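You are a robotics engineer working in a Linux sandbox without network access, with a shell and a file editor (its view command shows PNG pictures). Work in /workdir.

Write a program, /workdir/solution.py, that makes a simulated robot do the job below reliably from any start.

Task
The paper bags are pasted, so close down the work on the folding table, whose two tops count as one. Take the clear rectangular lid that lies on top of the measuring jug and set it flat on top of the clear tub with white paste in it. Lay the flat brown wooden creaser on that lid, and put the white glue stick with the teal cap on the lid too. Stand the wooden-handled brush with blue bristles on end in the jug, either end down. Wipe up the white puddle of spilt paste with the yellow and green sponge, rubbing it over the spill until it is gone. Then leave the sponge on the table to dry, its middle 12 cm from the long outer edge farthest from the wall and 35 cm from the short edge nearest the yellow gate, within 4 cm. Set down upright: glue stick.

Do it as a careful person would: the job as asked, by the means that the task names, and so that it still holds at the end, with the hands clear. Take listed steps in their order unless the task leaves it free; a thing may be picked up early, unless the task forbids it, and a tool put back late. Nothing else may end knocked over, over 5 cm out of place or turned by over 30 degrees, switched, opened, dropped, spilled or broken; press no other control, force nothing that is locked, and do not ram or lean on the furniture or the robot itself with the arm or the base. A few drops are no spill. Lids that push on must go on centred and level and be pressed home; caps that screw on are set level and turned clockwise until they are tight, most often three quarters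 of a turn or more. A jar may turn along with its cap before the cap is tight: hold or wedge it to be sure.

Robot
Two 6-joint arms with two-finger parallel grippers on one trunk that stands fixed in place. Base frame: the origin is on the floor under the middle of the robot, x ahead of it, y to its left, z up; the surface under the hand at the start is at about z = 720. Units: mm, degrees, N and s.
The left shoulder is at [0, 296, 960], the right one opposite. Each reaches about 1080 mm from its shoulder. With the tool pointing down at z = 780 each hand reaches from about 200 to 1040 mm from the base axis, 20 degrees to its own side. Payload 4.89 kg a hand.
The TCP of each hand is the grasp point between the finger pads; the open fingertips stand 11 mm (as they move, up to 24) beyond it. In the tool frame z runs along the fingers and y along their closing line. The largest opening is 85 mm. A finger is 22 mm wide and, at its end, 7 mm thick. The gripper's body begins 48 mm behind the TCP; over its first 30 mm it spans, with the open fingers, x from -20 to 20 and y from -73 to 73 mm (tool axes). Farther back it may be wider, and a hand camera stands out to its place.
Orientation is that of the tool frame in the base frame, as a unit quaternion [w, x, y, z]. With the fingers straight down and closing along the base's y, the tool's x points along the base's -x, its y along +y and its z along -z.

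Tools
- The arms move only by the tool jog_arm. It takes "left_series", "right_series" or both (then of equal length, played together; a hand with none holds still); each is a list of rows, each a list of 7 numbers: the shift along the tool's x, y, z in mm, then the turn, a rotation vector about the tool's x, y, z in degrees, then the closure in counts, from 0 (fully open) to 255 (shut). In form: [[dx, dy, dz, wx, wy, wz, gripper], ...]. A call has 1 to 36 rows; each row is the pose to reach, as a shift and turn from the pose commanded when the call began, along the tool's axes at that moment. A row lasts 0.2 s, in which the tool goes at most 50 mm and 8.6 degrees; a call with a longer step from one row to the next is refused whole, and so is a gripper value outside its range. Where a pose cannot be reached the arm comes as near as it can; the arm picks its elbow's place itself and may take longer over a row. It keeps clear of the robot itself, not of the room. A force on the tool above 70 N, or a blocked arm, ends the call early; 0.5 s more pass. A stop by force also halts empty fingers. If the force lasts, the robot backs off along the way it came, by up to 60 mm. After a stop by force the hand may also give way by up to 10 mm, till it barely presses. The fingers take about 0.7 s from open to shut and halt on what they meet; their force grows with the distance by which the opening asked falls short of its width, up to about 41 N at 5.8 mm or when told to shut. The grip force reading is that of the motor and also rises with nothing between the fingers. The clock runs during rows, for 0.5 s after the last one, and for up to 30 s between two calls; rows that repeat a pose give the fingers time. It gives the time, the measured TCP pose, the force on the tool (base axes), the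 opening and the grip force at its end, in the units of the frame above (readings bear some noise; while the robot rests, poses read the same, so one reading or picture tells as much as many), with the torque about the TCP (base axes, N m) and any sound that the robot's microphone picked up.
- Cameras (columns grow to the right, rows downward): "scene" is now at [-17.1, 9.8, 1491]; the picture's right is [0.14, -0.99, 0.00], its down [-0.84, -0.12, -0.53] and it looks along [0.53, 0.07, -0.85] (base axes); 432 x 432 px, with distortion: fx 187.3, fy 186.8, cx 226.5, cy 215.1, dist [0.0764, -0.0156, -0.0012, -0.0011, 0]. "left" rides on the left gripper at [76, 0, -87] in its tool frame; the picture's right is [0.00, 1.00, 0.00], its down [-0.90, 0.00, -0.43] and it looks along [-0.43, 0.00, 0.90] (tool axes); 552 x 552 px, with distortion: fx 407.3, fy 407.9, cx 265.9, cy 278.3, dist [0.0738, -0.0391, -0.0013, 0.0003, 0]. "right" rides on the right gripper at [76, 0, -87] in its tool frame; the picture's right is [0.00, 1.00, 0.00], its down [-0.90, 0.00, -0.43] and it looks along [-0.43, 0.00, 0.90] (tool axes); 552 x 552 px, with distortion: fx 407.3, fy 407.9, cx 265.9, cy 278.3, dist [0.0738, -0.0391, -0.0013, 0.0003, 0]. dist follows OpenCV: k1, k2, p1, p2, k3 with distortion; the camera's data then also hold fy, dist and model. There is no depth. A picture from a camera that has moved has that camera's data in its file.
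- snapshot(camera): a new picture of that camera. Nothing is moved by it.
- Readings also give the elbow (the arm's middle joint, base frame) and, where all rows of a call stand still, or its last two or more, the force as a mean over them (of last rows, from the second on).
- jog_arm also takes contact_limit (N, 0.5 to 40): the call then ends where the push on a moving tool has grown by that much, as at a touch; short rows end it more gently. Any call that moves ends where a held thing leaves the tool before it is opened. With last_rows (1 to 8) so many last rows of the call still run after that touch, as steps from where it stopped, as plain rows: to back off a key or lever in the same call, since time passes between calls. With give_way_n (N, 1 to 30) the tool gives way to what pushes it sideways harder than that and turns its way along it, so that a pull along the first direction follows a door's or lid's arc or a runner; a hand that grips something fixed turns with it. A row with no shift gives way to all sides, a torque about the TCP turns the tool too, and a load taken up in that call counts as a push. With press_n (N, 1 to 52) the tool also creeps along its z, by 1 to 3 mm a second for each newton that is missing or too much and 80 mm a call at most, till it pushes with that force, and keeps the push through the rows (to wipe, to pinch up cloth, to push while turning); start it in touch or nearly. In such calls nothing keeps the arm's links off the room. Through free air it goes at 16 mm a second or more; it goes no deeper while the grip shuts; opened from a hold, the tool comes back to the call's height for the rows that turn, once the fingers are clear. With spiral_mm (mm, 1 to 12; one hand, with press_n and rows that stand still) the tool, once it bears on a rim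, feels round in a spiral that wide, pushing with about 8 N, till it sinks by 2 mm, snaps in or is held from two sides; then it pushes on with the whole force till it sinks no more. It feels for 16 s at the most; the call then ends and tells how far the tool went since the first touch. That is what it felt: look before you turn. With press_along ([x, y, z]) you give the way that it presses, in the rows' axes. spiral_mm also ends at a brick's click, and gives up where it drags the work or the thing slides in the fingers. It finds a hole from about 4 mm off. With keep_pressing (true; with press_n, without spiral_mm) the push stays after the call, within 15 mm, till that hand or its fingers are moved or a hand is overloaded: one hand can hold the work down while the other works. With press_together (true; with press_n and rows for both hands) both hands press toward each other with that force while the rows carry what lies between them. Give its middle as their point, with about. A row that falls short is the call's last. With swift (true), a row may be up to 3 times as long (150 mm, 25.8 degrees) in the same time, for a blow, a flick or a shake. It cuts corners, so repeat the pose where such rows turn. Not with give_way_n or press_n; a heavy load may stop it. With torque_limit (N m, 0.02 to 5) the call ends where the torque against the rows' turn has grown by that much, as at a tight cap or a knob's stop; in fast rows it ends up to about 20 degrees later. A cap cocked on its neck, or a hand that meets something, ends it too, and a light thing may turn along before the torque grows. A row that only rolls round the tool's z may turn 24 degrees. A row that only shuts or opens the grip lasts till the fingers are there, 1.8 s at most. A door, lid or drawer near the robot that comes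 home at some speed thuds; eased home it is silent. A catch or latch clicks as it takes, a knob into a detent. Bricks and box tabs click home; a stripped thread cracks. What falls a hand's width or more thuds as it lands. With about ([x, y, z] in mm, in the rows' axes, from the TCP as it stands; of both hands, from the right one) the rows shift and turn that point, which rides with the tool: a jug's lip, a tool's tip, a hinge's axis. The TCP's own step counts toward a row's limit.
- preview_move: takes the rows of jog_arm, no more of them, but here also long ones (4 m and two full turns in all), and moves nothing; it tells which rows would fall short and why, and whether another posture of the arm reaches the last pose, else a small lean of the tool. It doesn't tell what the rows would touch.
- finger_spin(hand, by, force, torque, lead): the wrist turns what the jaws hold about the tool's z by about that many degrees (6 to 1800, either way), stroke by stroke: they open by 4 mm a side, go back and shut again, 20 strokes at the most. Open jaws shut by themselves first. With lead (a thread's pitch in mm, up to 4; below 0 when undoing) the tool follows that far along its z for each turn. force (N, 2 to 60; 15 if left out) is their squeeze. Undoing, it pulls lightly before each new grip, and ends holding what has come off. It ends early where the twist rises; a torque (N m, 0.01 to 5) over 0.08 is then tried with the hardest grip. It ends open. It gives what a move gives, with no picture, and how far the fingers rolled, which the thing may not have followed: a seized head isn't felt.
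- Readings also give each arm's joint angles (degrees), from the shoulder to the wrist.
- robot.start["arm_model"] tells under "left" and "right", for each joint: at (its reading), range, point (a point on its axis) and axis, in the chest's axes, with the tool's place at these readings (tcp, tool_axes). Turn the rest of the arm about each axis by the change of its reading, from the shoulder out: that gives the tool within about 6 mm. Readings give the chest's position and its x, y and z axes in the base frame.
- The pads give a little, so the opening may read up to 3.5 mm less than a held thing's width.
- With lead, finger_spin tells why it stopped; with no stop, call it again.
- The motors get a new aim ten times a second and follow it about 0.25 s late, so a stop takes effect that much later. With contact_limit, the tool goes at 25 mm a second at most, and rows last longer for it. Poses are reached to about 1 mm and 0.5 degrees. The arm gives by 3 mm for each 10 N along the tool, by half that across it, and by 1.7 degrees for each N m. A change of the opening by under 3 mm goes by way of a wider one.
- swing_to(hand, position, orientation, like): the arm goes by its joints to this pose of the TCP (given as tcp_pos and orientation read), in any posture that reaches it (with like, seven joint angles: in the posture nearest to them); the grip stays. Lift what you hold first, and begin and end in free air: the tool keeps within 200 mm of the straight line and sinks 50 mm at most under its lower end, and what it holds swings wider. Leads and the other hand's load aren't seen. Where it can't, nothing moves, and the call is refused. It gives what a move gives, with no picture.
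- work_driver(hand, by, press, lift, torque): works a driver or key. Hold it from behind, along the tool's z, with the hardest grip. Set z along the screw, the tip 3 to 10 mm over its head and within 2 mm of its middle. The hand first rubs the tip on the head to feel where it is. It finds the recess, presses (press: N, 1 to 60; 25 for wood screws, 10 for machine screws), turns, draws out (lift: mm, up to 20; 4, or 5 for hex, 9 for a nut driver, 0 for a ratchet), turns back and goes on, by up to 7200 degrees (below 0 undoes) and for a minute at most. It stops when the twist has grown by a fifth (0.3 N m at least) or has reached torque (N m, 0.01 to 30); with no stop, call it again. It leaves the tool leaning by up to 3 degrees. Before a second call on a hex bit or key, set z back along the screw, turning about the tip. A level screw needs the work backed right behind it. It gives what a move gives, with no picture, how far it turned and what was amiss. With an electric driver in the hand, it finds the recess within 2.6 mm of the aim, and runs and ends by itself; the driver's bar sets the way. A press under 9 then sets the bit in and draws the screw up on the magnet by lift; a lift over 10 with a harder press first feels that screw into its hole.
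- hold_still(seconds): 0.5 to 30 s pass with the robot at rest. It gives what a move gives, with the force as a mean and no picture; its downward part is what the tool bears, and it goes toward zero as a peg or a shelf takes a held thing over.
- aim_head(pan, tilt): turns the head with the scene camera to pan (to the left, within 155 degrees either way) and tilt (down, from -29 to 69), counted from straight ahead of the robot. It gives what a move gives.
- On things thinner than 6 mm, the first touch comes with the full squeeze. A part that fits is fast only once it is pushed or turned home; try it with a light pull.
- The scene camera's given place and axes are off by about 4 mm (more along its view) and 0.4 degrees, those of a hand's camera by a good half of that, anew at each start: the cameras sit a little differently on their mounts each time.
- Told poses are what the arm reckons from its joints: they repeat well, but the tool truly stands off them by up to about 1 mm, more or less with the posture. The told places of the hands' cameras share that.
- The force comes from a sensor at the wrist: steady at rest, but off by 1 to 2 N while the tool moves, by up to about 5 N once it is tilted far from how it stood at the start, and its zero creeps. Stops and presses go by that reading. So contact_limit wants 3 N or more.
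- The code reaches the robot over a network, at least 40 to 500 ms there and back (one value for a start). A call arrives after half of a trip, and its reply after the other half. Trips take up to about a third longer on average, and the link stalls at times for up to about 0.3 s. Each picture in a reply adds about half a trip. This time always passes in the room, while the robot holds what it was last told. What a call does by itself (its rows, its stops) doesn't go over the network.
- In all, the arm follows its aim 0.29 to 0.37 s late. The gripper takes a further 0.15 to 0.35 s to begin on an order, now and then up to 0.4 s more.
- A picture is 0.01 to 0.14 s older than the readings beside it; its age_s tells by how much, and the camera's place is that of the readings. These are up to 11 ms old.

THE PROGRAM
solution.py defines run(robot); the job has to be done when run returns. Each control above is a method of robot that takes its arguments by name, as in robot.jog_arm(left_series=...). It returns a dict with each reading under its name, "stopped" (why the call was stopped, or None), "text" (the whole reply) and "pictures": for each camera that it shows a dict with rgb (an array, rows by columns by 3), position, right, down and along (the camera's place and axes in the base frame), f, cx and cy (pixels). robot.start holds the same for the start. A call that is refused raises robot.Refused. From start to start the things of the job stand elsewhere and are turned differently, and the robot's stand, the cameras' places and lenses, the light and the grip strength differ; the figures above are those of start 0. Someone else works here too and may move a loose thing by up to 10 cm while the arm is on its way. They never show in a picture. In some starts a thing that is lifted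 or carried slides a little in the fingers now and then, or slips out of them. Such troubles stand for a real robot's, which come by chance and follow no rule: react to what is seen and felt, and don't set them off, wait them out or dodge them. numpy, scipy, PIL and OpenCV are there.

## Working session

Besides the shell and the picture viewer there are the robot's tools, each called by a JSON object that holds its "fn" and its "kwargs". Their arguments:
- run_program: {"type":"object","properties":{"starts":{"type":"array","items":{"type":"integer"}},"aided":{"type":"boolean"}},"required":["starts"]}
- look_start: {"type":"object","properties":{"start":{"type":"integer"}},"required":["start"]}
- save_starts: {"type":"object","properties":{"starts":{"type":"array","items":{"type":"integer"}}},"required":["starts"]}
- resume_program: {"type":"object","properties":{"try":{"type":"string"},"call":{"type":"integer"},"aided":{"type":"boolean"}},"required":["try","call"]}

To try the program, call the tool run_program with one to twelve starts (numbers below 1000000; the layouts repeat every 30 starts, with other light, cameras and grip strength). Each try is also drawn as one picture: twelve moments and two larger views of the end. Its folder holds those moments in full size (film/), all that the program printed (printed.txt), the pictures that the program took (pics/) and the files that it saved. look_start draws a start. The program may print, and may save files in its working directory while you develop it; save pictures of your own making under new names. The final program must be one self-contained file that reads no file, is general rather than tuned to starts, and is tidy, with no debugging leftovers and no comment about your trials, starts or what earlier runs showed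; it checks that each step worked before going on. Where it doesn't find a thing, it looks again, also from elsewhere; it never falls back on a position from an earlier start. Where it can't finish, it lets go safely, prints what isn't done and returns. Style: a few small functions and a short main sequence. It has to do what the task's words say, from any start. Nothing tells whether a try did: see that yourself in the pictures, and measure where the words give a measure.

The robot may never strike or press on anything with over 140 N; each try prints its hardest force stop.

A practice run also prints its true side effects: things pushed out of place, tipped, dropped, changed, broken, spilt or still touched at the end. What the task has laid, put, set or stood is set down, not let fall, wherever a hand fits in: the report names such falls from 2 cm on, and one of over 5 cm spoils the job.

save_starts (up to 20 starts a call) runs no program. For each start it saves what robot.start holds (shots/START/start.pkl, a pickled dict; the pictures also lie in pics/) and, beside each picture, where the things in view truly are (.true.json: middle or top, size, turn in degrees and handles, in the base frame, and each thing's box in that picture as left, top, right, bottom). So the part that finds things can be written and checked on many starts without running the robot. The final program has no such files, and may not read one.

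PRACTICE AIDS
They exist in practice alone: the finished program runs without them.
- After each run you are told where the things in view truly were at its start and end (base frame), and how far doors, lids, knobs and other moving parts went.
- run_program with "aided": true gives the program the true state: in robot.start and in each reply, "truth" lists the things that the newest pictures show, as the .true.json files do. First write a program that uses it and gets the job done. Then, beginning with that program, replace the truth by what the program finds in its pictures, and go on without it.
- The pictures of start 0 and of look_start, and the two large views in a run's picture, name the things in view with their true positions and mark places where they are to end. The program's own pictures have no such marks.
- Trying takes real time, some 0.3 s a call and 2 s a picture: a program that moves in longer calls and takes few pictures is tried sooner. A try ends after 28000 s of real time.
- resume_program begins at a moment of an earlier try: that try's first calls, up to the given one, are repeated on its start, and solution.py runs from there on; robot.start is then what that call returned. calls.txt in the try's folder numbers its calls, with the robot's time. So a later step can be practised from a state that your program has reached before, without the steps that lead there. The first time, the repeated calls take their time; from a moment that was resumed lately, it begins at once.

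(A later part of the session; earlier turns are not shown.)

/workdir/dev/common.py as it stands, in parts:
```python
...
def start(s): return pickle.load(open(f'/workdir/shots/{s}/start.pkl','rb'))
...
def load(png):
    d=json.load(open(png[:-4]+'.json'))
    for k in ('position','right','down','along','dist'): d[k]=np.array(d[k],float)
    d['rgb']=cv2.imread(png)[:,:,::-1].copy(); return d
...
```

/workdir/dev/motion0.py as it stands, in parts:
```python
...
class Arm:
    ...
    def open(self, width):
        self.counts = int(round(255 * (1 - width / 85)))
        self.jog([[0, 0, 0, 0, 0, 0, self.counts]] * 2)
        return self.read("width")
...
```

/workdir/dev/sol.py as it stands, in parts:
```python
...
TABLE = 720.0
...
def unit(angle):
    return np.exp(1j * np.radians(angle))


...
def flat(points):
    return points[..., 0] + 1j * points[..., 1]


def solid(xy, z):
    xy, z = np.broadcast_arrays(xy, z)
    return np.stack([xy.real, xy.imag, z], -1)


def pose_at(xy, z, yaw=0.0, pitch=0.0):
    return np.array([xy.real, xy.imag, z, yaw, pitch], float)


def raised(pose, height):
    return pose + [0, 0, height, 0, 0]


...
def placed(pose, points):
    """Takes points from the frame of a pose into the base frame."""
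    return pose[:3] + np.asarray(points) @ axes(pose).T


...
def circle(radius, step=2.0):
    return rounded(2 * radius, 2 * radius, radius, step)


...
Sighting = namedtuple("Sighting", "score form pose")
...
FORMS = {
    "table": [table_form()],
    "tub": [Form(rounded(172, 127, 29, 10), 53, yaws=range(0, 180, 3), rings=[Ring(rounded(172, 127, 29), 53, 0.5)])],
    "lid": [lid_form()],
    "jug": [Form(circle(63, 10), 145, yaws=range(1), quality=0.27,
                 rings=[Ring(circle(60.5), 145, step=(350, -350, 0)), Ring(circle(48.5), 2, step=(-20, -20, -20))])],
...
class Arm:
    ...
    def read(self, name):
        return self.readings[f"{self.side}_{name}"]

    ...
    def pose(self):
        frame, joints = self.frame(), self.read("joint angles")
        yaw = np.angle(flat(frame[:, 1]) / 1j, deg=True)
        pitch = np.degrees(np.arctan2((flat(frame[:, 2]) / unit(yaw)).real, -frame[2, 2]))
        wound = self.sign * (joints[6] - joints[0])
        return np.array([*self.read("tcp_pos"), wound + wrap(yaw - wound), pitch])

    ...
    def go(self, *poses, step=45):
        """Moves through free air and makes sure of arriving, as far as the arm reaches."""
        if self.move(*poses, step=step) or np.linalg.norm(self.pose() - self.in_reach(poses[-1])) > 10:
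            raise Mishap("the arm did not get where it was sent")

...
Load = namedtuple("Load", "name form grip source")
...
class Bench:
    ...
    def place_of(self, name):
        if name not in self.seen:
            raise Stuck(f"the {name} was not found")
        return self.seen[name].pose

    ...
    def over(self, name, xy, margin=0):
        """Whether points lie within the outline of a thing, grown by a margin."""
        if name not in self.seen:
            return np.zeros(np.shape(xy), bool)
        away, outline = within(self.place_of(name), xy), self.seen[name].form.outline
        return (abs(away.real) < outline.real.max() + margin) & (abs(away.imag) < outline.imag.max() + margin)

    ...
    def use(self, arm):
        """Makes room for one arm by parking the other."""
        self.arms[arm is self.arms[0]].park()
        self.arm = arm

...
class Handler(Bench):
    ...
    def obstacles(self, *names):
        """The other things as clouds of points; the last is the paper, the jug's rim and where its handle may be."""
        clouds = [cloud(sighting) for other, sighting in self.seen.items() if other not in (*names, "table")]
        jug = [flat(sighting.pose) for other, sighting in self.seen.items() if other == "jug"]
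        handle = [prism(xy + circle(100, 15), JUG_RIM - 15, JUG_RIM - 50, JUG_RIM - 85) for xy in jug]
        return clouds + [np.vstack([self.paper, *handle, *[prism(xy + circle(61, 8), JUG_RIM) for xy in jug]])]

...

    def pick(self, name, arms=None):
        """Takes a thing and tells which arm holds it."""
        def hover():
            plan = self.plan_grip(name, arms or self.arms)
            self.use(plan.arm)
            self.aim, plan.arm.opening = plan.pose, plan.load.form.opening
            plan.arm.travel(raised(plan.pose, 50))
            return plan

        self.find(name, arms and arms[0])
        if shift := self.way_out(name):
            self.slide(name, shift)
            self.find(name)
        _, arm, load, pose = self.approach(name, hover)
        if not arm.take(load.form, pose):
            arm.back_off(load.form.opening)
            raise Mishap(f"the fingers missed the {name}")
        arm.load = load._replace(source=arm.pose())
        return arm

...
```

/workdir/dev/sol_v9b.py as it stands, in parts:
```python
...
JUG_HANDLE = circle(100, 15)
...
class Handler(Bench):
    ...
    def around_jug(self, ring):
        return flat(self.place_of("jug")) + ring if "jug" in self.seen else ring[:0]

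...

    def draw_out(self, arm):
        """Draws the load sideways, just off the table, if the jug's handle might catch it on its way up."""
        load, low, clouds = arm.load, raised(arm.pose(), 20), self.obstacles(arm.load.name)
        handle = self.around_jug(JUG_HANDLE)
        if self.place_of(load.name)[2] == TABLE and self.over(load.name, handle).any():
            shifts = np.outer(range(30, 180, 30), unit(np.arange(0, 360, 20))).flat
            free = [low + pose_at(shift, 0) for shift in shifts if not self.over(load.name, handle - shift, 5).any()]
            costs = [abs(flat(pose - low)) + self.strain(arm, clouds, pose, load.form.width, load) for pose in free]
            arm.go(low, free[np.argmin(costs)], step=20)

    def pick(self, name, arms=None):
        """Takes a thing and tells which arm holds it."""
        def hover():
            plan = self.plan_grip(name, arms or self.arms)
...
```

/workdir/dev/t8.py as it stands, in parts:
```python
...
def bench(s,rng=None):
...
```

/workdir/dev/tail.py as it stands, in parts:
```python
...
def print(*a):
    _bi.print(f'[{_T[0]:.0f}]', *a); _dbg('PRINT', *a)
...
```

{"fn": "run_program", "kwargs": {"starts": [24,17,13,7,19,15,12,27,29,8], "aided": true}}

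```text
start 24: the program ran to its end; ended at 140 s after 54 calls; force stops 0; side effects: jug tipped; jug was pushed out of place; sponge was laid on the spill, not wiped over it; picture: runs/030_start24/film.png
truly, at the start (base frame, mm): tub lid middle [631.0, -226.0, 868.0], turned 94.0 degrees; paste tub middle [734.0, 60.0, 747.0], turned 76.0 degrees; wooden creaser middle [644.0, 508.0, 724.0], turned -101.0 degrees; glue stick middle [868.0, 103.0, 768.0], turned -77.0 degrees; paste brush middle [477.0, -91.0, 726.0], turned 67.0 degrees; measuring jug middle [630.0, -211.0, 792.0], turned 94.0 degrees; sponge middle [545.0, 110.0, 736.0]; folding table top [861.0, 200.0, 720.0], turned -90.0 degrees
truly, at the end (base frame, mm): tub lid middle [733.0, 60.0, 777.0], turned -105.0 degrees; paste tub middle [734.0, 60.0, 747.0], turned 76.0 degrees; glue stick middle [868.0, 103.0, 768.0], turned -77.0 degrees; paste brush middle [477.0, -91.0, 726.0], turned 67.0 degrees; measuring jug middle [757.0, -219.0, 768.0], turned 27.0 degrees; sponge middle [545.0, 110.0, 736.0]; folding table top [861.0, 200.0, 720.0], turned -90.0 degrees; half-made paper bag middle [1031.0, 173.0, 724.0]; card bag former middle [1080.0, 174.0, 721.0], turned -89.0 degrees
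[23] Trying again: the lid slipped out of the fingers
[29] f 0.62 lost at [708.0, -7.2, 808.6, 80.3, 0.2] truth [{'name': 'tub lid', 'centre': [644.0, -52.0, 760.0], 'size': [183.0, 133.0, 7.0], 'yaw': 99.0, 'tilt': 21, 'foot_top_z': [718.0, 802.0]}]
[140] done True

start 17: the program ran to its end; ended at 168 s after 66 calls; force stops 0; side effects: sponge was laid on the spill, not wiped over it; picture: runs/030_start17/film.png
truly, at the start (base frame, mm): tub lid middle [528.0, -370.0, 868.0], turned -165.0 degrees; paste tub middle [767.0, -9.0, 747.0], turned -103.0 degrees; wooden creaser middle [877.0, 228.0, 724.0], turned -80.0 degrees; glue stick middle [961.0, 261.0, 768.0], turned -85.0 degrees; paste brush middle [463.0, -174.0, 726.0], turned -95.0 degrees; measuring jug middle [514.0, -374.0, 792.0], turned -165.0 degrees; sponge middle [518.0, 40.0, 736.0]; folding table top [811.0, 100.0, 720.0], turned -90.0 degrees
truly, at the end (base frame, mm): tub lid middle [769.0, -9.0, 777.0], turned -103.0 degrees; paste tub middle [769.0, -6.0, 747.0], turned -104.0 degrees; wooden creaser middle [877.0, 228.0, 724.0], turned -80.0 degrees; glue stick middle [961.0, 261.0, 768.0], turned -85.0 degrees; paste brush middle [463.0, -174.0, 726.0], turned -95.0 degrees; measuring jug middle [514.0, -375.0, 792.0], turned -165.0 degrees; sponge middle [518.0, 40.0, 736.0]; folding table top [811.0, 100.0, 720.0], turned -90.0 degrees; half-made paper bag middle [981.0, 73.0, 724.0]; card bag former middle [1030.0, 74.0, 721.0], turned -89.0 degrees
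[28] Trying again: the lid slipped out of the fingers
[35] f 0.6 lost at [690.6, -110.3, 808.2, 58.6, 0.0] truth [{'name': 'tub lid', 'centre': [662.0, -150.0, 753.0], 'size': [183.0, 133.0, 7.0], 'yaw': -128.0, 'tilt': 19, 'foot_top_z': [719.0, 786.0]}]
[106] Trying again: the lid slipped out of the fingers
[113] f 0.6 lost at [644.4, -135.6, 789.5, 56.8, -0.1] truth [{'name': 'tub lid', 'centre': [632.0, -148.0, 723.0], 'size': [183.0, 133.0, 7.0], 'yaw': -126.0, 'tilt': 0, 'foot_top_z': [720.0, 727.0]}]
[167] done True

start 13: the program ran to its end; ended at 156 s after 57 calls; force stops 0; side effects: sponge was laid on the spill, not wiped over it; picture: runs/030_start13/film.png
truly, at the start (base frame, mm): tub lid middle [617.0, -299.0, 868.0], turned -90.0 degrees; paste tub middle [720.0, 10.0, 747.0], turned -90.0 degrees; wooden creaser middle [644.0, 385.0, 724.0], turned 171.0 degrees; glue stick middle [941.0, 427.0, 768.0], turned -24.0 degrees; paste brush middle [466.0, -149.0, 726.0], turned 54.0 degrees; measuring jug middle [617.0, -314.0, 792.0], turned -90.0 degrees; sponge middle [584.0, 17.0, 736.0]; folding table top [811.0, 150.0, 720.0], turned -90.0 degrees
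truly, at the end (base frame, mm): tub lid middle [721.0, 45.0, 777.0], turned -101.0 degrees; paste tub middle [722.0, 42.0, 747.0], turned -102.0 degrees; paste brush middle [466.0, -149.0, 726.0], turned 54.0 degrees; measuring jug middle [616.0, -319.0, 792.0], turned -87.0 degrees; sponge middle [584.0, 17.0, 736.0]; folding table top [811.0, 150.0, 720.0], turned -90.0 degrees; half-made paper bag middle [981.0, 123.0, 724.0]; card bag former middle [1030.0, 124.0, 721.0], turned -89.0 degrees
[23] Trying again: the lid slipped out of the fingers
[30] f 0.6 lost at [695.5, -63.3, 808.1, 89.9, -0.2] truth [{'name': 'tub lid', 'centre': [659.0, -135.0, 755.0], 'size': [183.0, 133.0, 7.0], 'yaw': -91.0, 'tilt': 21, 'foot_top_z': [719.0, 791.0]}]
[156] done True

start 7: the program ran to its end; ended at 312 s after 124 calls; force stops 0; side effects: sponge was laid on the spill, not wiped over it; picture: runs/030_start7/film.png
truly, at the start (base frame, mm): tub lid middle [663.0, -87.0, 868.0], turned -79.0 degrees; paste tub middle [757.0, 134.0, 747.0], turned -64.0 degrees; wooden creaser middle [736.0, 316.0, 724.0], turned -59.0 degrees; glue stick middle [832.0, 308.0, 768.0], turned -177.0 degrees; paste brush middle [500.0, -67.0, 726.0], turned -73.0 degrees; measuring jug middle [666.0, -101.0, 792.0], turned -79.0 degrees; sponge middle [592.0, 136.0, 736.0]; folding table top [811.0, 200.0, 720.0], turned -90.0 degrees
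truly, at the end (base frame, mm): tub lid middle [662.0, 21.0, 755.0], turned 157.0 degrees; paste tub middle [758.0, 135.0, 747.0], turned -64.0 degrees; wooden creaser middle [736.0, 316.0, 724.0], turned -59.0 degrees; glue stick middle [832.0, 308.0, 768.0], turned -177.0 degrees; paste brush middle [500.0, -67.0, 726.0], turned -73.0 degrees; measuring jug middle [663.0, -111.0, 792.0], turned -75.0 degrees; sponge middle [592.0, 135.0, 736.0]; folding table top [811.0, 200.0, 720.0], turned -90.0 degrees; half-made paper bag middle [981.0, 173.0, 724.0]; card bag former middle [1030.0, 174.0, 721.0], turned -89.0 degrees
[34] Trying again: the lid slipped out of the fingers
[45] f 0.45 lost at [724.7, 114.5, 824.5, -15.7, 0.3] truth [{'name': 'tub lid', 'centre': [684.0, 65.0, 770.0], 'size': [183.0, 133.0, 7.0], 'yaw': -174.0, 'tilt': 12, 'foot_top_z': [744.0, 797.0]}]
[125] Trying again: the lid was not found
[188] Trying again: the lid was not found
[248] Trying again: the lid was not found
[309] Trying again: the lid was not found
[312] Not done: lid on the tub (it did not work in several tries)
[312] done False

start 19: the program ran to its end; ended at 329 s after 118 calls; force stops 0; side effects: sponge was laid on the spill, not wiped over it; picture: runs/030_start19/film.png
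truly, at the start (base frame, mm): tub lid middle [651.0, -345.0, 868.0], turned -99.0 degrees; paste tub middle [647.0, 17.0, 747.0], turned 90.0 degrees; wooden creaser middle [582.0, 336.0, 724.0], turned 7.0 degrees; glue stick middle [961.0, 264.0, 768.0], turned -71.0 degrees; paste brush middle [414.0, -67.0, 726.0], turned -77.0 degrees; measuring jug middle [649.0, -360.0, 792.0], turned -99.0 degrees; sponge middle [581.0, -139.0, 736.0]; folding table top [811.0, 100.0, 720.0], turned -90.0 degrees
truly, at the end (base frame, mm): tub lid middle [653.0, -168.0, 736.0], turned -101.0 degrees; paste tub middle [644.0, 42.0, 747.0], turned 79.0 degrees; wooden creaser middle [582.0, 336.0, 724.0], turned 7.0 degrees; glue stick middle [961.0, 264.0, 768.0], turned -71.0 degrees; paste brush middle [414.0, -67.0, 726.0], turned -77.0 degrees; measuring jug middle [649.0, -360.0, 792.0], turned -99.0 degrees; sponge middle [592.0, -152.0, 742.0]; folding table top [811.0, 100.0, 720.0], turned -90.0 degrees; half-made paper bag middle [981.0, 73.0, 724.0]; card bag former middle [1030.0, 74.0, 721.0], turned -89.0 degrees
[26] Trying again: the lid slipped out of the fingers
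[34] f 0.7 lost at [647.5, -47.4, 807.6, 88.5, -0.2] truth [{'name': 'tub lid', 'centre': [650.0, -105.0, 770.0], 'size': [183.0, 133.0, 7.0], 'yaw': -93.0, 'tilt': 11, 'foot_top_z': [749.0, 791.0]}]
[96] Trying again: the lid was not found
[162] Trying again: the lid was not found
[254] Trying again: the lid was not found
[316] Trying again: the lid was not found
[329] Not done: lid on the tub (it did not work in several tries)
[329] done False

start 15: the program ran to its end; ended at 148 s after 53 calls; force stops 0; side effects: sponge was laid on the spill, not wiped over it; picture: runs/030_start15/film.png
truly, at the start (base frame, mm): tub lid middle [648.0, -187.0, 868.0], turned -68.0 degrees; paste tub middle [750.0, 92.0, 747.0], turned -76.0 degrees; wooden creaser middle [635.0, 329.0, 724.0], turned -100.0 degrees; glue stick middle [674.0, 225.0, 768.0], turned -99.0 degrees; paste brush middle [483.0, -266.0, 726.0], turned -111.0 degrees; measuring jug middle [653.0, -201.0, 792.0], turned -68.0 degrees; sponge middle [572.0, 92.0, 736.0]; folding table top [811.0, 150.0, 720.0], turned -90.0 degrees
truly, at the end (base frame, mm): tub lid middle [767.0, 118.0, 777.0], turned 113.0 degrees; paste tub middle [765.0, 114.0, 747.0], turned -67.0 degrees; wooden creaser middle [635.0, 329.0, 724.0], turned -100.0 degrees; glue stick middle [674.0, 225.0, 768.0], turned -99.0 degrees; paste brush middle [483.0, -266.0, 726.0], turned -111.0 degrees; measuring jug middle [654.0, -201.0, 792.0], turned -68.0 degrees; sponge middle [572.0, 92.0, 736.0]; folding table top [811.0, 150.0, 720.0], turned -90.0 degrees; half-made paper bag middle [981.0, 123.0, 724.0]; card bag former middle [1030.0, 124.0, 721.0], turned -89.0 degrees
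[26] Trying again: the lid slipped out of the fingers
[31] f 0.5 lost at [744.3, -32.4, 879.9, -126.4, 0.2] truth [{'name': 'tub lid', 'centre': [718.0, -83.0, 724.0], 'size': [183.0, 133.0, 7.0], 'yaw': -33.0, 'tilt': 0, 'foot_top_z': [720.0, 727.0]}]
[147] done True

start 12: the program ran to its end; ended at 143 s after 55 calls; force stops 0; side effects: sponge was laid on the spill, not wiped over it; picture: runs/030_start12/film.png
truly, at the start (base frame, mm): tub lid middle [641.0, -220.0, 868.0], turned -92.0 degrees; paste tub middle [753.0, 47.0, 747.0], turned 122.0 degrees; wooden creaser middle [658.0, 258.0, 724.0], turned -18.0 degrees; glue stick middle [812.0, 231.0, 768.0], turned -68.0 degrees; paste brush middle [503.0, -307.0, 726.0], turned 76.0 degrees; measuring jug middle [640.0, -235.0, 792.0], turned -92.0 degrees; sponge middle [435.0, 115.0, 736.0]; folding table top [811.0, 200.0, 720.0], turned -90.0 degrees
truly, at the end (base frame, mm): tub lid middle [737.0, 35.0, 777.0], turned 124.0 degrees; paste tub middle [736.0, 36.0, 747.0], turned 124.0 degrees; wooden creaser middle [658.0, 258.0, 724.0], turned -18.0 degrees; glue stick middle [812.0, 231.0, 768.0], turned -68.0 degrees; paste brush middle [503.0, -307.0, 726.0], turned 76.0 degrees; measuring jug middle [641.0, -235.0, 792.0], turned -92.0 degrees; sponge middle [435.0, 115.0, 736.0]; folding table top [811.0, 200.0, 720.0], turned -90.0 degrees; half-made paper bag middle [981.0, 173.0, 724.0]; card bag former middle [1030.0, 174.0, 721.0], turned -89.0 degrees; clear plastic wrapper middle [987.0, -242.0, 720.0]
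[26] Trying again: the lid slipped out of the fingers
[31] f 0.42 lost at [707.5, -5.4, 823.3, -6.3, -0.1] truth [{'name': 'tub lid', 'centre': [665.0, -54.0, 754.0], 'size': [183.0, 133.0, 7.0], 'yaw': -154.0, 'tilt': 19, 'foot_top_z': [719.0, 790.0]}]
[143] done True

start 27: the program ran to its end; ended at 218 s after 71 calls; force stops 0; side effects: wrapper was pushed out of place; sponge was laid on the spill, not wiped over it; picture: runs/030_start27/film.png
truly, at the start (base frame, mm): tub lid middle [553.0, -251.0, 868.0], turned -62.0 degrees; paste tub middle [684.0, 20.0, 747.0], turned 90.0 degrees; wooden creaser middle [571.0, 317.0, 724.0], turned 97.0 degrees; glue stick middle [864.0, 289.0, 768.0], turned 20.0 degrees; paste brush middle [411.0, -109.0, 726.0], turned -178.0 degrees; measuring jug middle [560.0, -264.0, 792.0], turned -62.0 degrees; sponge middle [495.0, 15.0, 736.0]; folding table top [761.0, 150.0, 720.0], turned -90.0 degrees; single paper bag middle [750.0, 474.0, 721.0]
truly, at the end (base frame, mm): tub lid middle [684.0, 18.0, 777.0], turned 89.0 degrees; paste tub middle [682.0, 20.0, 747.0], turned 89.0 degrees; paste brush middle [411.0, -109.0, 726.0], turned -178.0 degrees; measuring jug middle [544.0, -284.0, 792.0], turned -68.0 degrees; sponge middle [495.0, 15.0, 736.0]; folding table top [761.0, 150.0, 720.0], turned -90.0 degrees; clear plastic wrapper middle [845.0, -135.0, 729.0]; half-made paper bag middle [931.0, 123.0, 724.0]; card bag former middle [980.0, 124.0, 721.0], turned -89.0 degrees; top paper sheet middle [983.0, -194.0, 733.0], its own corners [[848.0, -8.0, 732.0], [758.0, -241.0, 733.0], [1117.0, -381.0, 733.0], [1208.0, -148.0, 736.0]], 100% lying open; paper sheet middle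 [973.0, -214.0, 732.0], its own corners [[843.0, -25.0, 732.0], [747.0, -256.0, 733.0], [1103.0, -404.0, 732.0], [1199.0, -173.0, 732.0]], 100% lying open; paper sheet middle [973.0, -218.0, 733.0], its own corners [[846.0, -27.0, 733.0], [747.0, -256.0, 733.0], [1101.0, -409.0, 733.0], [1200.0, -179.0, 733.0]], 100% lying open; paper stack middle [977.0, -211.0, 726.0], turned -114.0 degrees
[27] Trying again: the lid slipped out of the fingers
[36] f 0.45 lost at [634.3, -92.0, 888.4, -258.3, 0.0] truth [{'name': 'tub lid', 'centre': [639.0, -124.0, 756.0], 'size': [183.0, 133.0, 7.0], 'yaw': -80.0, 'tilt': 20, 'foot_top_z': [719.0, 794.0]}]
[217] done True

start 29: the program ran to its end; ended at 219 s after 87 calls; force stops 0; side effects: tub lid was dropped, not set down; sponge was laid on the spill, not wiped over it; tub lid was let fall 17 cm into its place; picture: runs/030_start29/film.png
truly, at the start (base frame, mm): tub lid middle [614.0, -260.0, 868.0], turned 43.0 degrees; paste tub middle [655.0, 66.0, 747.0], turned 67.0 degrees; wooden creaser middle [619.0, 347.0, 724.0], turned 5.0 degrees; glue stick middle [806.0, 285.0, 768.0], turned -1.0 degrees; paste brush middle [442.0, -127.0, 726.0], turned 104.0 degrees; measuring jug middle [625.0, -250.0, 792.0], turned 43.0 degrees; sponge middle [473.0, 122.0, 736.0]; folding table top [811.0, 200.0, 720.0], turned -90.0 degrees
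truly, at the end (base frame, mm): tub lid middle [681.0, 111.0, 777.0], turned -91.0 degrees; paste tub middle [675.0, 111.0, 747.0], turned 89.0 degrees; wooden creaser middle [619.0, 347.0, 724.0], turned 5.0 degrees; glue stick middle [806.0, 285.0, 768.0], turned -1.0 degrees; paste brush middle [442.0, -127.0, 726.0], turned 104.0 degrees; measuring jug middle [621.0, -258.0, 792.0], turned 43.0 degrees; sponge middle [473.0, 122.0, 736.0]; folding table top [811.0, 200.0, 720.0], turned -90.0 degrees; half-made paper bag middle [981.0, 173.0, 724.0]; card bag former middle [1030.0, 174.0, 721.0], turned -89.0 degrees
[22] Trying again: the lid slipped out of the fingers
[28] f 0.5 lost at [642.6, -50.1, 872.2, 58.2, -0.4] truth [{'name': 'tub lid', 'centre': [657.0, -92.0, 757.0], 'size': [183.0, 133.0, 7.0], 'yaw': 53.0, 'tilt': 19, 'foot_top_z': [719.0, 795.0]}]
[115] Trying again: the lid slipped out of the fingers
[126] f 0.5 lost at [686.6, 58.7, 957.1, 31.5, -6.4] truth [{'name': 'tub lid', 'centre': [665.0, 75.0, 777.0], 'size': [183.0, 133.0, 7.0], 'yaw': 28.0, 'tilt': 0, 'foot_top_z': [773.0, 780.0]}]
[219] done True

start 8: the program ran to its end; ended at 121 s after 49 calls; force stops 0; side effects: sponge was laid on the spill, not wiped over it; picture: runs/030_start8/film.png
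truly, at the start (base frame, mm): tub lid middle [708.0, -108.0, 868.0], turned -77.0 degrees; paste tub middle [778.0, 146.0, 747.0], turned 144.0 degrees; wooden creaser middle [719.0, 357.0, 724.0], turned 176.0 degrees; glue stick middle [862.0, 342.0, 768.0], turned -27.0 degrees; paste brush middle [529.0, -140.0, 726.0], turned -51.0 degrees; measuring jug middle [711.0, -122.0, 792.0], turned -77.0 degrees; sponge middle [559.0, 65.0, 736.0]; folding table top [861.0, 200.0, 720.0], turned -90.0 degrees
truly, at the end (base frame, mm): tub lid middle [781.0, 142.0, 777.0], turned 144.0 degrees; paste tub middle [780.0, 148.0, 747.0], turned 144.0 degrees; wooden creaser middle [719.0, 357.0, 724.0], turned 176.0 degrees; glue stick middle [862.0, 342.0, 768.0], turned -27.0 degrees; paste brush middle [529.0, -140.0, 726.0], turned -51.0 degrees; measuring jug middle [723.0, -130.0, 792.0], turned -81.0 degrees; sponge middle [540.0, 57.0, 736.0]; folding table top [861.0, 200.0, 720.0], turned -90.0 degrees; half-made paper bag middle [1031.0, 173.0, 724.0]; card bag former middle [1080.0, 174.0, 721.0], turned -89.0 degrees
[26] Trying again: the lid slipped out of the fingers
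[38] f 0.45 lost at [742.9, 103.7, 823.4, 5.0, -0.1] truth [{'name': 'tub lid', 'centre': [706.0, 52.0, 758.0], 'size': [183.0, 133.0, 7.0], 'yaw': -164.0, 'tilt': 19, 'foot_top_z': [718.0, 799.0]}]
[120] done True
```

```bash
cd /workdir/runs; for s in 24 27; do echo "== $s"; sed -n '/leaning_lid \[/,$p' 030_start$s/debug.txt | cut -c1-150 | head -48; done; echo == 29;  sed -n '/leaning_lid \[/,$p' 030_start29/debug.txt | cut -c1-150 | grep -v PIC
```

```text
== 24
[45] leaning_lid [640.2, -52.4, 720.0, 80.0, 0.0]
[60]     #22 r 23 rows  -> [664.0, 69.3, 831.9, -100.1, 0.1] F [0.3, 0.0, 0.6] w 50.0 0.0  
[63]     #23 r 7 rows {'contact_limit': 4} -> [662.4, 71.0, 797.2, -100.1, 0.1] F [-0.3, -0.6, 0.2] w 50.0 0.0  
[63] feel_down None
[69]     #24 r 4 rows {'contact_limit': 6} -> [640.0, -53.4, 796.5, -99.7, 0.2] F [0.4, 0.4, 0.4] w 50.0 0.0  
[70]     #25 r 2 rows  -> [640.0, -53.3, 796.4, -99.7, 0.2] F [0.5, 0.1, 0.1] w 50.0 0.1  
[71]     #26 r 3 rows  -> [639.9, -53.1, 846.7, -99.7, 0.2] F [0.2, -0.6, -0.1] w 50.0 0.1  
[76]     #27 r 21 rows  -> [685.2, -74.7, 978.0, 17.9, -13.1] F [-0.5, -0.8, 0.5] w 85.3 0.1  
[76]   PIC 6 #28 find/close_up/look
[76] spot lid form0 score 2.02 [624.0, -105.2, 720.0, 85.3, 0.0]
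[76] plan_grip lid right cost 911 [563.0, -55.0, 747.6, -94.7, 0.0] gaps [166.  34.  inf  inf  21.  58.  57.  23.] w2
[79]     #29 r 4 rows  -> [675.9, -89.8, 978.1, 17.3, -12.7] F [1.3, -0.2, 0.4] w 85.3 0.1  
[79]   PIC 7 #30 find/close_up/look
[79] spot lid form0 score 2.02 [624.4, -105.3, 720.0, 85.3, 0.0]
[79] way_out lid (-30+52j)
[87]     #31 r 22 rows  -> [623.9, -105.2, 776.2, -90.2, 0.1] F [-0.1, -0.1, 0.7] w 0.0 29.7  
[88]     #32 r 19 rows {'contact_limit': 4} -> [624.3, -105.3, 771.7, -90.2, 0.2] F [-0.6, -0.6, -0.1] w 0.0 29.9 stopped in row 2 (right hand): the f
[88] feel_down 13.0
[91]     #33 r 11 rows {'press_n': 5} -> [594.4, -52.8, 751.9, -90.2, 0.1] F [0.3, -0.8, 0.3] w 0.0 30.3  
[92]     #34 r 2 rows  -> [594.3, -52.9, 751.8, -90.2, 0.1] F [0.3, -0.5, 0.2] w 0.0 30.5  
[94]     #35 r 4 rows  -> [593.4, -53.5, 801.9, -90.2, 0.1] F [0.4, 0.0, -0.7] w 0.0 30.5  
[99]     #36 r 22 rows  -> [644.9, -32.4, 977.4, 22.5, -12.8] F [-0.1, -1.2, -0.5] w 84.7 0.0  
[99]   PIC 8 #37 find/close_up/look
[99] spot lid form0 score 2.01 [624.6, -105.7, 720.0, 85.3, 0.0]
[102]     #38 r 5 rows  -> [676.9, -89.6, 978.9, 17.4, -13.0] F [0.4, 0.1, -0.2] w 84.7 0.1  
[102]   PIC 9 #39 find/close_up/look
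[102] spot lid form0 score 2.02 [624.5, -105.3, 720.0, 85.2, 0.0]
[102] plan_grip lid right cost 907 [563.5, -55.0, 747.6, -94.8, 0.0] gaps [166.  34.  inf  inf  21.  58.  57.  22.] w2
[108]     #40 r 22 rows  -> [563.0, -54.8, 797.8, -94.9, -0.0] F [0.0, -0.4, 0.5] w 25.8 0.1  
[108]   PIC 10 #41 put/pick/approach
[108] still_there lid True [(1.99, 7.2), (0.17, 9.1)]
[112]     #42 r 10 rows {'contact_limit': 4} -> [563.7, -54.6, 746.8, -94.5, -0.0] F [-0.2, -1.0, 1.3] w 25.8 0.0 stopped in row 8 (right hand): the f
[112] feel_down -0.3
[113]     #43 r 2 rows  -> [563.7, -54.6, 746.8, -94.5, -0.0] F [-0.6, -0.9, 0.8] w 25.8 0.2  
[115]     #44 r 2 rows  -> [563.7, -54.6, 747.1, -94.5, -0.0] F [0.7, -1.1, 1.0] w 2.4 35.7  
[123]     #45 r 36 rows  -> [740.3, -12.1, 816.0, 39.9, 0.0] F [-0.6, -0.2, 0.1] w 2.4 36.1  
[125]     #46 r 9 rows  -> [785.5, 0.3, 835.6, 75.5, 0.3] F [-0.6, -0.6, -0.2] w 2.4 36.1  
[125]   PIC 11 #47 put/lower/approach
[125] still_there tub True [(1.2, 5.7)]
[129]     #48 r 15 rows {'contact_limit': 4} -> [786.2, 0.7, 800.7, 75.5, 0.1] F [-0.1, -0.4, 2.6] w 2.4 35.7 stopped in row 9 (right hand): the force
[129] feel_down 0.1
[130]     #49 r 2 rows  -> [785.2, 0.4, 800.6, 75.5, -0.2] F [-0.1, 0.0, 1.1] w 25.8 0.0  
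[132]     #50 r 4 rows  -> [786.0, 0.4, 850.6, 75.4, -0.4] F [0.0, -0.8, -0.3] w 25.8 0.1  
[136]     #51 r 19 rows  -> [418.2, -459.4, 1078.4, -0.2, -0.0] F [-0.5, -0.4, -0.1] w 85.3 0.0  
[140]     #52 l 15 rows  -> [758.8, 51.5, 984.9, -18.1, -7.0] F [0.6, 0.5, 0.3] w 85.3 0.1  
[140]   PIC 12 #53 find/close_up/look
[140] spot tub form0 score 2.08 [734.0, 60.1, 720.0, 75.4, 0.0]
[140] spot lid form0 score 1.69 [732.7, 59.5, 773.0, 75.0, 0.0]
== 27
[44] leaning_lid [645.0, -123.0, 720.0, 80.0, 0.0]
[58]     #20 r 22 rows  -> [667.8, -0.4, 832.2, -100.1, -0.0] F [-0.4, -0.2, 0.2] w 50.0 0.0  
[61]     #21 r 7 rows {'contact_limit': 4} -> [667.2, 0.1, 797.0, -100.1, -0.0] F [0.0, -0.1, 0.1] w 50.0 0.1  
[61] feel_down None
[68]     #22 r 4 rows {'contact_limit': 6} -> [644.8, -122.3, 797.0, -100.1, -0.0] F [0.2, 0.0, 0.2] w 50.0 0.1  
[69]     #23 r 2 rows  -> [644.8, -122.2, 796.9, -100.1, -0.0] F [0.0, 0.0, 1.0] w 50.0 0.1  
[71]     #24 r 3 rows  -> [644.4, -122.7, 846.3, -100.1, -0.0] F [-0.3, 0.0, 0.0] w 50.0 0.1  
[76]     #25 r 21 rows  -> [692.1, -151.1, 978.6, 12.0, -12.9] F [-0.7, -1.7, 1.0] w 85.3 0.1  
[76]   PIC 6 #26 find/close_up/look
[76] spot lid form0 score 1.79 [643.5, -157.3, 720.0, 95.5, 0.0]
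[76] plan_grip lid right cost 719 [708.2, -151.0, 747.6, 95.5, 0.0] gaps [ inf  53.  inf  inf 119. 116.  40.  12.] w2
[76]   PIC 7 #27 find/close_up/look
[76] spot lid form0 score 1.79 [643.5, -157.2, 720.0, 95.4, 0.0]
[76] way_out lid (78-45j)
[88]     #28 r 25 rows  -> [642.6, -157.5, 775.3, -119.7, -0.1] F [-0.3, -0.7, 0.7] w 0.0 24.0  
[92]     #29 r 19 rows {'contact_limit': 4} -> [643.9, -157.6, 747.2, -120.2, -0.1] F [-0.9, 0.1, 1.6] w 0.0 23.1 stopped in row 17 (right hand): the 
[92] feel_down -11.5
[97]     #30 r 17 rows {'press_n': 5} -> [722.1, -202.2, 747.0, -120.2, -0.1] F [-1.8, 1.1, 3.9] w 0.0 23.0  
[98]     #31 r 2 rows  -> [722.2, -202.3, 747.0, -120.2, -0.1] F [-1.7, 0.9, 4.3] w 0.0 23.2  
[100]     #32 r 3 rows  -> [721.7, -202.4, 796.0, -120.3, 0.2] F [-0.7, -0.1, -0.1] w 0.0 24.5  
[106]     #33 r 24 rows  -> [775.5, -195.0, 978.3, 7.2, -12.9] F [-0.5, -0.9, 0.2] w 85.3 0.1  
[106]   PIC 8 #34 find/close_up/look
[106] spot lid form0 score 1.48 [714.5, -198.2, 720.0, 95.7, 0.0]
[106] plan_grip lid right cost 1103 [774.8, -147.0, 747.6, -84.3, 0.0] gaps [ inf  40.  inf  inf 185. 165.  98.  -4.] w2
[113]     #35 r 19 rows  -> [774.3, -146.8, 797.6, -84.5, 0.1] F [-0.4, 0.0, 0.6] w 25.9 0.0  
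[113]   PIC 9 #36 put/pick/approach
[113] still_there lid False [(0.78, 7.8), (0.54, 11.0)]
[116]     #37 r 9 rows  -> [720.5, -253.2, 977.9, -84.4, -13.1] F [-0.5, 0.4, 0.4] w 85.3 0.0  
[116]   PIC 10 #38 find/close_up/look
[116] spot lid form0 score 1.52 [707.9, -201.4, 720.0, 95.6, 0.0]
[116] plan_grip lid right cost 974 [772.6, -195.1, 747.6, 95.6, 0.0] gaps [ inf  89.  inf  inf 178.  inf  91. -10.] w2
[124]     #39 r 24 rows  -> [768.1, -199.1, 975.2, 81.5, -1.1] F [-0.2, -0.1, -0.3] w 25.9 0.1  
[126]     #40 r 7 rows  -> [771.9, -195.0, 797.1, 95.5, 0.2] F [-0.5, -0.5, 0.7] w 25.9 0.1  
[126]   PIC 11 #41 put/pick/approach
[126] still_there lid True [(1.45, 10.0), (1.08, 6.9)]
[132]     #42 r 10 rows {'contact_limit': 4} -> [772.2, -194.9, 747.1, 95.5, 0.2] F [0.2, -0.6, 2.1] w 25.9 0.3 stopped in row 9 (right hand): the for
[132] feel_down 0.0
[133]     #43 r 2 rows  -> [772.3, -194.9, 747.2, 95.5, 0.2] F [-0.2, -0.8, 0.7] w 25.9 0.6  
[136]     #44 r 2 rows  -> [772.8, -195.1, 748.0, 95.4, 0.1] F [1.4, -0.4, 1.0] w 2.9 33.1  
[143]     #45 r 28 rows  -> [753.5, 20.7, 834.7, 90.6, -0.0] F [0.0, -0.8, -0.2] w 2.5 32.9  
[143]   PIC 12 #46 put/lower/approach
[143] still_there tub True [(1.43, 4.5), (1.14, 6.1)]
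[147]     #47 r 15 rows {'contact_limit': 4} -> [754.8, 20.8, 804.3, 90.2, 0.0] F [-0.7, -0.8, 1.9] w 1.4 32.8 stopped in row 7 (right hand): the forc
[147] feel_down 3.7
[149]     #48 r 2 rows  -> [754.8, 20.8, 804.4, 90.2, 0.0] F [-1.0, -0.7, 0.3] w 25.6 0.0  
[150]     #49 r 3 rows  -> [754.3, 20.6, 853.9, 90.2, 0.0] F [-0.4, -0.8, 0.2] w 25.6 0.1  
[154]     #50 r 14 rows  -> [714.1, 32.4, 984.8, 25.0, -7.2] F [0.1, -0.8, 0.4] w 85.3 0.1  
[154]   PIC 13 #51 find/close_up/look
== 29
[33] leaning_lid [658.6, -88.9, 720.0, 60.0, 0.0]
[48]     #20 r 25 rows  -> [721.2, 20.3, 832.2, -119.7, 0.1] F [0.2, -0.4, 0.0] w 50.5 0.0  
[52]     #21 r 7 rows {'contact_limit': 4} -> [721.2, 19.4, 796.8, -120.3, -0.2] F [0.1, 0.1, 0.7] w 50.5 0.2  
[52] feel_down None
[58]     #22 r 4 rows {'contact_limit': 6} -> [659.1, -88.4, 796.7, -120.0, -0.2] F [-0.1, 0.6, 0.9] w 50.5 0.1  
[59]     #23 r 2 rows  -> [659.1, -88.3, 796.6, -119.9, -0.2] F [-0.1, 0.4, 0.6] w 50.5 0.0  
[60]     #24 r 3 rows  -> [659.1, -89.3, 847.0, -119.9, -0.2] F [-0.1, -0.2, 0.0] w 50.5 0.0  
[66]     #25 r 24 rows  -> [691.7, -108.2, 978.1, 14.9, -13.2] F [-0.4, -0.3, 0.2] w 85.3 0.1  
[66] spot lid form0 score 1.99 [643.8, -119.4, 720.0, 60.9, 0.0]
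[66] plan_grip lid right cost 787 [587.0, -87.8, 747.6, -119.1, 0.0] gaps [inf 40. inf inf 65. 86. 37.  8.] w2
[66] spot lid form0 score 2.00 [643.8, -119.4, 720.0, 60.9, 0.0]
[66] way_out lid (104+60j)
[77]     #28 r 22 rows  -> [643.8, -120.3, 775.3, -89.8, 0.1] F [0.0, 0.0, 0.5] w 0.0 28.4  
[81]     #29 r 19 rows {'contact_limit': 4} -> [644.2, -119.5, 746.9, -89.8, 0.1] F [0.6, -0.1, 1.4] w 0.0 24.7 stopped in row 18 (right hand): the fo
[81] feel_down -11.8
[86]     #30 r 21 rows {'press_n': 5} -> [747.7, -59.2, 746.8, -89.8, 0.1] F [-1.2, -1.1, 6.3] w 0.0 24.9  
[87]     #31 r 2 rows  -> [747.7, -59.2, 746.8, -89.8, 0.0] F [-0.9, -0.7, 6.4] w 0.0 24.6  
[89]     #32 r 3 rows  -> [747.8, -60.0, 795.4, -89.8, 0.1] F [0.0, -0.1, 0.1] w 0.0 28.1  
[94]     #33 r 21 rows  -> [773.6, -51.1, 984.0, 17.8, -6.8] F [0.2, -0.4, 0.3] w 85.3 0.1  
[94] spot lid form0 score 1.91 [720.2, -80.1, 720.0, 65.5, 0.0]
[94] plan_grip lid right cost 679 [779.3, -107.1, 747.6, 65.5, 0.0] gaps [inf 49. inf inf inf inf 48. 19.] w2
[99]     #35 r 13 rows  -> [779.0, -107.0, 797.9, 65.3, -0.1] F [0.5, -0.2, 0.3] w 25.7 0.1  
[99] still_there lid True [(1.6, 1.4)]
[103]     #37 r 10 rows {'contact_limit': 4} -> [779.4, -107.1, 747.0, 65.2, 0.2] F [0.6, -0.3, 1.6] w 25.7 0.2 stopped in row 9 (right hand): the for
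[103] feel_down -0.1
[104]     #38 r 2 rows  -> [779.4, -107.2, 747.0, 65.2, 0.2] F [0.4, -0.3, 1.2] w 25.7 0.0  
[106]     #39 r 2 rows  -> [779.4, -107.1, 747.4, 65.2, 0.2] F [-0.1, -0.1, 0.4] w 2.4 29.0  
[112]     #40 r 24 rows  -> [716.3, 42.0, 835.7, 67.2, -0.2] F [0.8, -0.4, 0.1] w 2.4 29.3  
[112] still_there tub False [(0.42, 9.4), (0.35, 3.1)]
[115]     #42 r 13 rows  -> [723.2, 4.9, 984.5, 31.5, -6.4] F [0.4, 0.2, 0.7] w 0.0 27.5 stopped in row 13 (right hand): the held thing left the tool;
[115] PRINT Trying again: the lid slipped out of the fingers
[116]     #43 r 2 rows  -> [723.4, 4.8, 984.4, 31.5, -6.4] F [0.2, -0.1, 0.7] w 25.9 0.0  
[118]     #44 r 3 rows  -> [727.9, 7.6, 1033.9, 31.5, -6.4] F [0.4, -0.1, 0.2] w 25.9 0.1  
[122]     #45 r 16 rows  -> [418.9, -459.2, 1079.4, -0.2, 0.0] F [0.1, 0.5, -0.3] w 85.3 0.2  
[126]     #46 l 15 rows  -> [737.8, 40.8, 977.3, -19.3, -13.1] F [-1.2, 0.4, 0.6] w 85.3 0.0  
[126] PRINT f 0.5 lost at [686.6, 58.7, 957.1, 31.5, -6.4] truth [{'name': 'tub lid', 'centre': [665.0, 75.0, 777.0], 'size': [183.0, 133.0, 7.0], 'ya
[128]     #48 l 4 rows  -> [708.7, 49.6, 978.5, -19.2, -12.8] F [-1.3, 0.2, 0.5] w 85.3 0.0  
[128] spot tub form0 score 2.01 [678.8, 107.5, 720.0, 89.0, 0.0]
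[130]     #50 l 5 rows  -> [731.1, 92.5, 978.0, -15.8, -13.1] F [-1.2, 0.0, 0.8] w 85.3 0.1  
[130] spot tub form0 score 1.99 [679.0, 107.4, 720.0, 89.1, 0.0]
[130] spot lid form0 score 1.95 [668.4, 70.3, 773.0, 28.0, 0.0]
[133]     #52 l 8 rows  -> [677.0, 68.0, 1164.9, -19.0, -7.0] F [-0.8, -0.3, 0.5] w 85.3 0.1  
[133] spot lid form0 score 1.78 [669.9, 70.2, 773.0, 27.9, 0.0]
[133] leaning_lid None
[144]     #54 l 8 rows  -> [720.6, 52.1, 977.3, -19.0, -12.9] F [-1.2, -0.1, 0.5] w 85.3 0.1  
[144] spot lid form0 score 1.91 [668.0, 70.5, 773.0, 28.0, 0.0]
[144] plan_grip lid left cost 1349 [698.5, 13.1, 800.6, 28.0, 0.0] gaps [180.   4.  inf  inf 151. 108. 111.  82.] w2
[144] spot lid form0 score 1.92 [667.8, 70.5, 773.0, 28.0, 0.0]
[144] way_out lid 0
[144] plan_grip lid left cost 1349 [698.3, 13.1, 800.6, 28.0, 0.0] gaps [179.   4.  inf  inf 151. 108. 110.  82.] w2
[150]     #57 l 12 rows  -> [698.3, 12.8, 851.4, 28.2, -0.2] F [-0.1, 0.4, 0.6] w 25.9 0.2  
[150] still_there lid True [(1.31, 4.3)]
[154]     #59 l 10 rows {'contact_limit': 4} -> [698.4, 12.9, 800.2, 27.9, 0.1] F [0.1, -0.1, 2.1] w 25.9 0.6 stopped in row 9 (left hand): the force 
[154] feel_down 0.1
[155]     #60 l 2 rows  -> [698.2, 13.6, 800.7, 27.9, 0.1] F [-0.1, -0.1, 1.0] w 25.9 0.1  
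[157]     #61 l 2 rows  -> [698.2, 13.6, 801.0, 27.9, 0.1] F [0.1, 0.3, 0.7] w 2.4 29.3  
[162]     #62 l 22 rows  -> [614.1, 107.9, 835.0, -90.6, -0.0] F [0.1, 0.3, 0.0] w 2.4 29.1  
[162] still_there tub True [(1.81, 3.0), (0.32, 8.3)]
[166]     #64 l 15 rows {'contact_limit': 4} -> [614.4, 108.9, 801.1, -91.1, -0.1] F [-0.1, -0.1, 1.5] w 2.4 29.0 stopped in row 9 (left hand): the fo
[166] feel_down 0.5
[167]     #65 l 2 rows  -> [614.5, 108.9, 801.1, -91.1, 0.0] F [-0.5, 0.2, -0.1] w 25.9 0.0  
[169]     #66 l 3 rows  -> [613.5, 108.8, 850.6, -91.2, -0.0] F [0.1, 0.3, -0.2] w 25.9 0.0  
[173]     #67 l 16 rows  -> [731.9, 92.8, 977.8, -15.4, -13.1] F [-1.2, 0.1, 0.7] w 85.3 0.1  
[173] spot tub form0 score 1.90 [679.0, 107.5, 720.0, 88.9, 0.0]
[173] spot lid form0 score 1.57 [685.3, 104.6, 773.0, 89.3, 0.0]
[176]     #69 l 8 rows  -> [692.2, 102.1, 1164.4, -15.8, -6.9] F [-0.6, 0.2, 0.6] w 85.3 0.1  
[176] spot lid form0 score 1.70 [687.7, 104.1, 773.0, 88.9, 0.0]
[176] leaning_lid None
[188]     #71 l 8 rows  -> [741.0, 90.0, 978.0, -15.9, -13.1] F [-0.9, -0.1, 0.7] w 85.3 0.1  
[188] spot lid form0 score 1.73 [685.4, 104.4, 773.0, 89.1, 0.0]
[188] plan_grip lid left cost 1072 [620.4, 105.5, 800.6, -90.9, 0.0] gaps [ 92.   5. 137. 130. 118.  70.  inf 161.] w2
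[188] spot lid form0 score 1.72 [685.3, 104.4, 773.0, 89.1, 0.0]
[188] way_out lid 0
[188] plan_grip lid left cost 1070 [620.3, 105.4, 800.6, -90.9, 0.0] gaps [ 92.   5. 137. 130. 118.  70.  inf 161.] w2
[196]     #74 l 16 rows  -> [620.4, 105.7, 850.5, -90.9, -0.2] F [0.2, -0.1, 0.7] w 26.5 0.2  
[196] still_there lid True [(1.19, 2.6), (0.57, 5.6)]
[200]     #76 l 10 rows {'contact_limit': 4} -> [620.6, 105.9, 800.3, -90.9, 0.1] F [0.3, 0.1, 2.0] w 26.5 0.3 stopped in row 9 (left hand): the force
[200] feel_down 0.2
[201]     #77 l 2 rows  -> [620.6, 105.9, 800.4, -90.9, 0.1] F [0.1, 0.2, 1.0] w 26.5 0.1  
[203]     #78 l 2 rows  -> [620.5, 105.9, 800.8, -90.9, 0.1] F [0.1, 0.1, 1.6] w 2.4 30.1  
[208]     #79 l 22 rows  -> [614.9, 108.5, 834.9, -90.9, 0.2] F [0.3, -0.2, 0.0] w 2.4 29.2  
[208] still_there tub True [(1.8, 3.0), (0.31, 8.1)]
[212]     #81 l 15 rows {'contact_limit': 4} -> [613.3, 108.1, 800.7, -91.3, -0.0] F [-0.3, 0.3, 2.3] w 2.4 28.9 stopped in row 10 (left hand): the fo
[212] feel_down 0.1
[213]     #82 l 2 rows  -> [613.3, 108.1, 800.8, -91.3, -0.0] F [-0.1, 0.2, -0.1] w 25.9 0.0  
[215]     #83 l 4 rows  -> [613.3, 108.2, 850.7, -91.3, -0.0] F [-0.4, 0.0, 0.0] w 25.9 0.0  
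[219]     #84 l 16 rows  -> [731.7, 92.7, 977.0, -15.7, -13.4] F [-1.5, 0.1, 0.7] w 84.8 0.0  
[219] spot tub form0 score 2.01 [679.0, 106.9, 720.0, 88.8, 0.0]
[219] spot lid form0 score 1.85 [683.9, 106.5, 773.0, 88.9, 0.0]
[219] PRINT done True
```

```bash
cd /workdir/dev; cp sol_v9b.py sol.py
python - <<'E'
s=open('sol.py').read()
def cut(a,b,new=''):
    global s
    i=s.index(a); j=s.index(b,i); s=s[:i]+new+s[j:]
cut('    def draw_out(self','    def pick(self','''    def draw_out(self, arm):
        """Draws the load sideways, just off the table, if the jug's handle might catch it on its way up."""
        name, low, points = arm.load.name, raised(arm.pose(), 20), np.vstack(self.obstacles(arm.load.name))
        tall = flat(points[points[:, 2] > TABLE + 20])

        def cost(shift):
            return abs(shift) + 10 * sum(self.over(name, tall - part * shift, 5).sum() for part in (0.5, 1, 1))

        if self.place_of(name)[2] == TABLE and self.over(name, self.around_jug(JUG_HANDLE)).any():
            shift = min(np.outer(range(20, 180, 20), unit(np.arange(0, 360, 15))).flat, key=cost)
            arm.go(low, low + pose_at(shift, 0), step=20)

''')
open('sol.py','w').write(s)
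E
cat > t37.py <<'E'
from t8 import *
import matplotlib; matplotlib.use('Agg'); import matplotlib.pyplot as plt
cases=[(24,624,-105,85),(24,637,-96,67),(13,644,-163,82),(15,705,-85,150),(27,643,-157,95),(29,638,-123,50),(29,644,-119,61),(12,640,-95,20)]
fig,ax=plt.subplots(2,4,figsize=(20,10))
for a,(s,x,y,yaw) in zip(ax.flat,cases):
    b=bench(s); b.seen['lid']=Sighting(1,FORMS['lid'][0],pose_at(x+1j*y,720,yaw)); got=[]
    arm=type('A',(),dict(load=Load('lid',FORMS['lid'][0],None,None),pose=staticmethod(lambda:pose_at(0j,747)),go=staticmethod(lambda *p,**k:got.append(flat(p[-1])))))
    b.draw_out(arm); p=np.vstack(b.obstacles('lid')); a.scatter(p[:,0],p[:,1],c=p[:,2],s=4)
    o=flat(placed(b.place_of('lid'),solid(FORMS['lid'][0].outline,0))); a.plot(o.real,o.imag,'k')
    if got: a.plot((o+got[0]).real,(o+got[0]).imag,'r')
    a.set_xlim(350,1000); a.set_ylim(-450,200); a.set_title(f'{s} {np.round(got)}')
plt.tight_layout(); plt.savefig('a.png',dpi=70)
E
python t37.py
```

```text
Traceback (most recent call last):
  File "/workdir/dev/t37.py", line 2, in <module>
    import matplotlib; matplotlib.use('Agg'); import matplotlib.pyplot as plt
    ^^^^^^^^^^^^^^^^^
ModuleNotFoundError: No module named 'matplotlib'
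```

{"fn": "save_starts", "kwargs": {"starts": [1020,1021]}}

```text
shots/1020: start.pkl, pics/000_scene.true.json, pics/000_right.true.json, pics/000_left.true.json
shots/1021: start.pkl, pics/000_scene.true.json, pics/000_right.true.json, pics/000_left.true.json
```

```bash
cd /workdir/dev; cat > t37.py <<'E'
from t8 import *
cases=[(24,624,-105,85),(24,637,-96,67),(13,644,-163,82),(15,705,-85,150),(27,643,-157,95),(29,638,-123,50),(29,644,-119,61),(12,640,-95,20)]
ims=[]
for (s,x,y,yaw) in cases:
    b=bench(s); b.seen['lid']=Sighting(1,FORMS['lid'][0],pose_at(x+1j*y,720,yaw)); got=[]
    arm=type('A',(),dict(load=Load('lid',FORMS['lid'][0],None,None),pose=staticmethod(lambda:pose_at(0j,747)),go=staticmethod(lambda *p,**k:got.append(flat(p[-1])))))
    b.draw_out(arm); p=np.vstack(b.obstacles('lid')); im=np.full((400,400,3),255,np.uint8)
    px=lambda z:np.c_[(z.real-350)*.6,(200-z.imag)*.6].astype(np.int32)
    for q,z in zip(px(flat(p)),p[:,2]): cv2.circle(im,tuple(map(int,q)),1,(200,0,0) if z>740 else (0,180,0),-1)
    o=flat(placed(b.place_of('lid'),solid(FORMS['lid'][0].outline,0))); cv2.polylines(im,[px(o)],True,(0,0,0))
    if got: cv2.polylines(im,[px(o+got[0])],True,(0,0,255))
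    cv2.putText(im,f'{s} {np.round(got)}',(4,16),0,.5,(0,0,0)); ims.append(im)
cv2.imwrite('a.png',np.vstack([np.hstack(ims[:4]),np.hstack(ims[4:])]))
E
python t37.py; python - <<'E'
import pickle
for s in (0,1020,1,1021): print(s,pickle.load(open(f'/workdir/shots/{s}/start.pkl','rb'))['left_tcp_pos'])
E
```

```text
0 [468.1, 75.6, 1176.2]
1020 [569.4, 181.0, 1101.6]
1 [598.3, 277.9, 1117.4]
1021 [499.7, 254.2, 1117.3]
```

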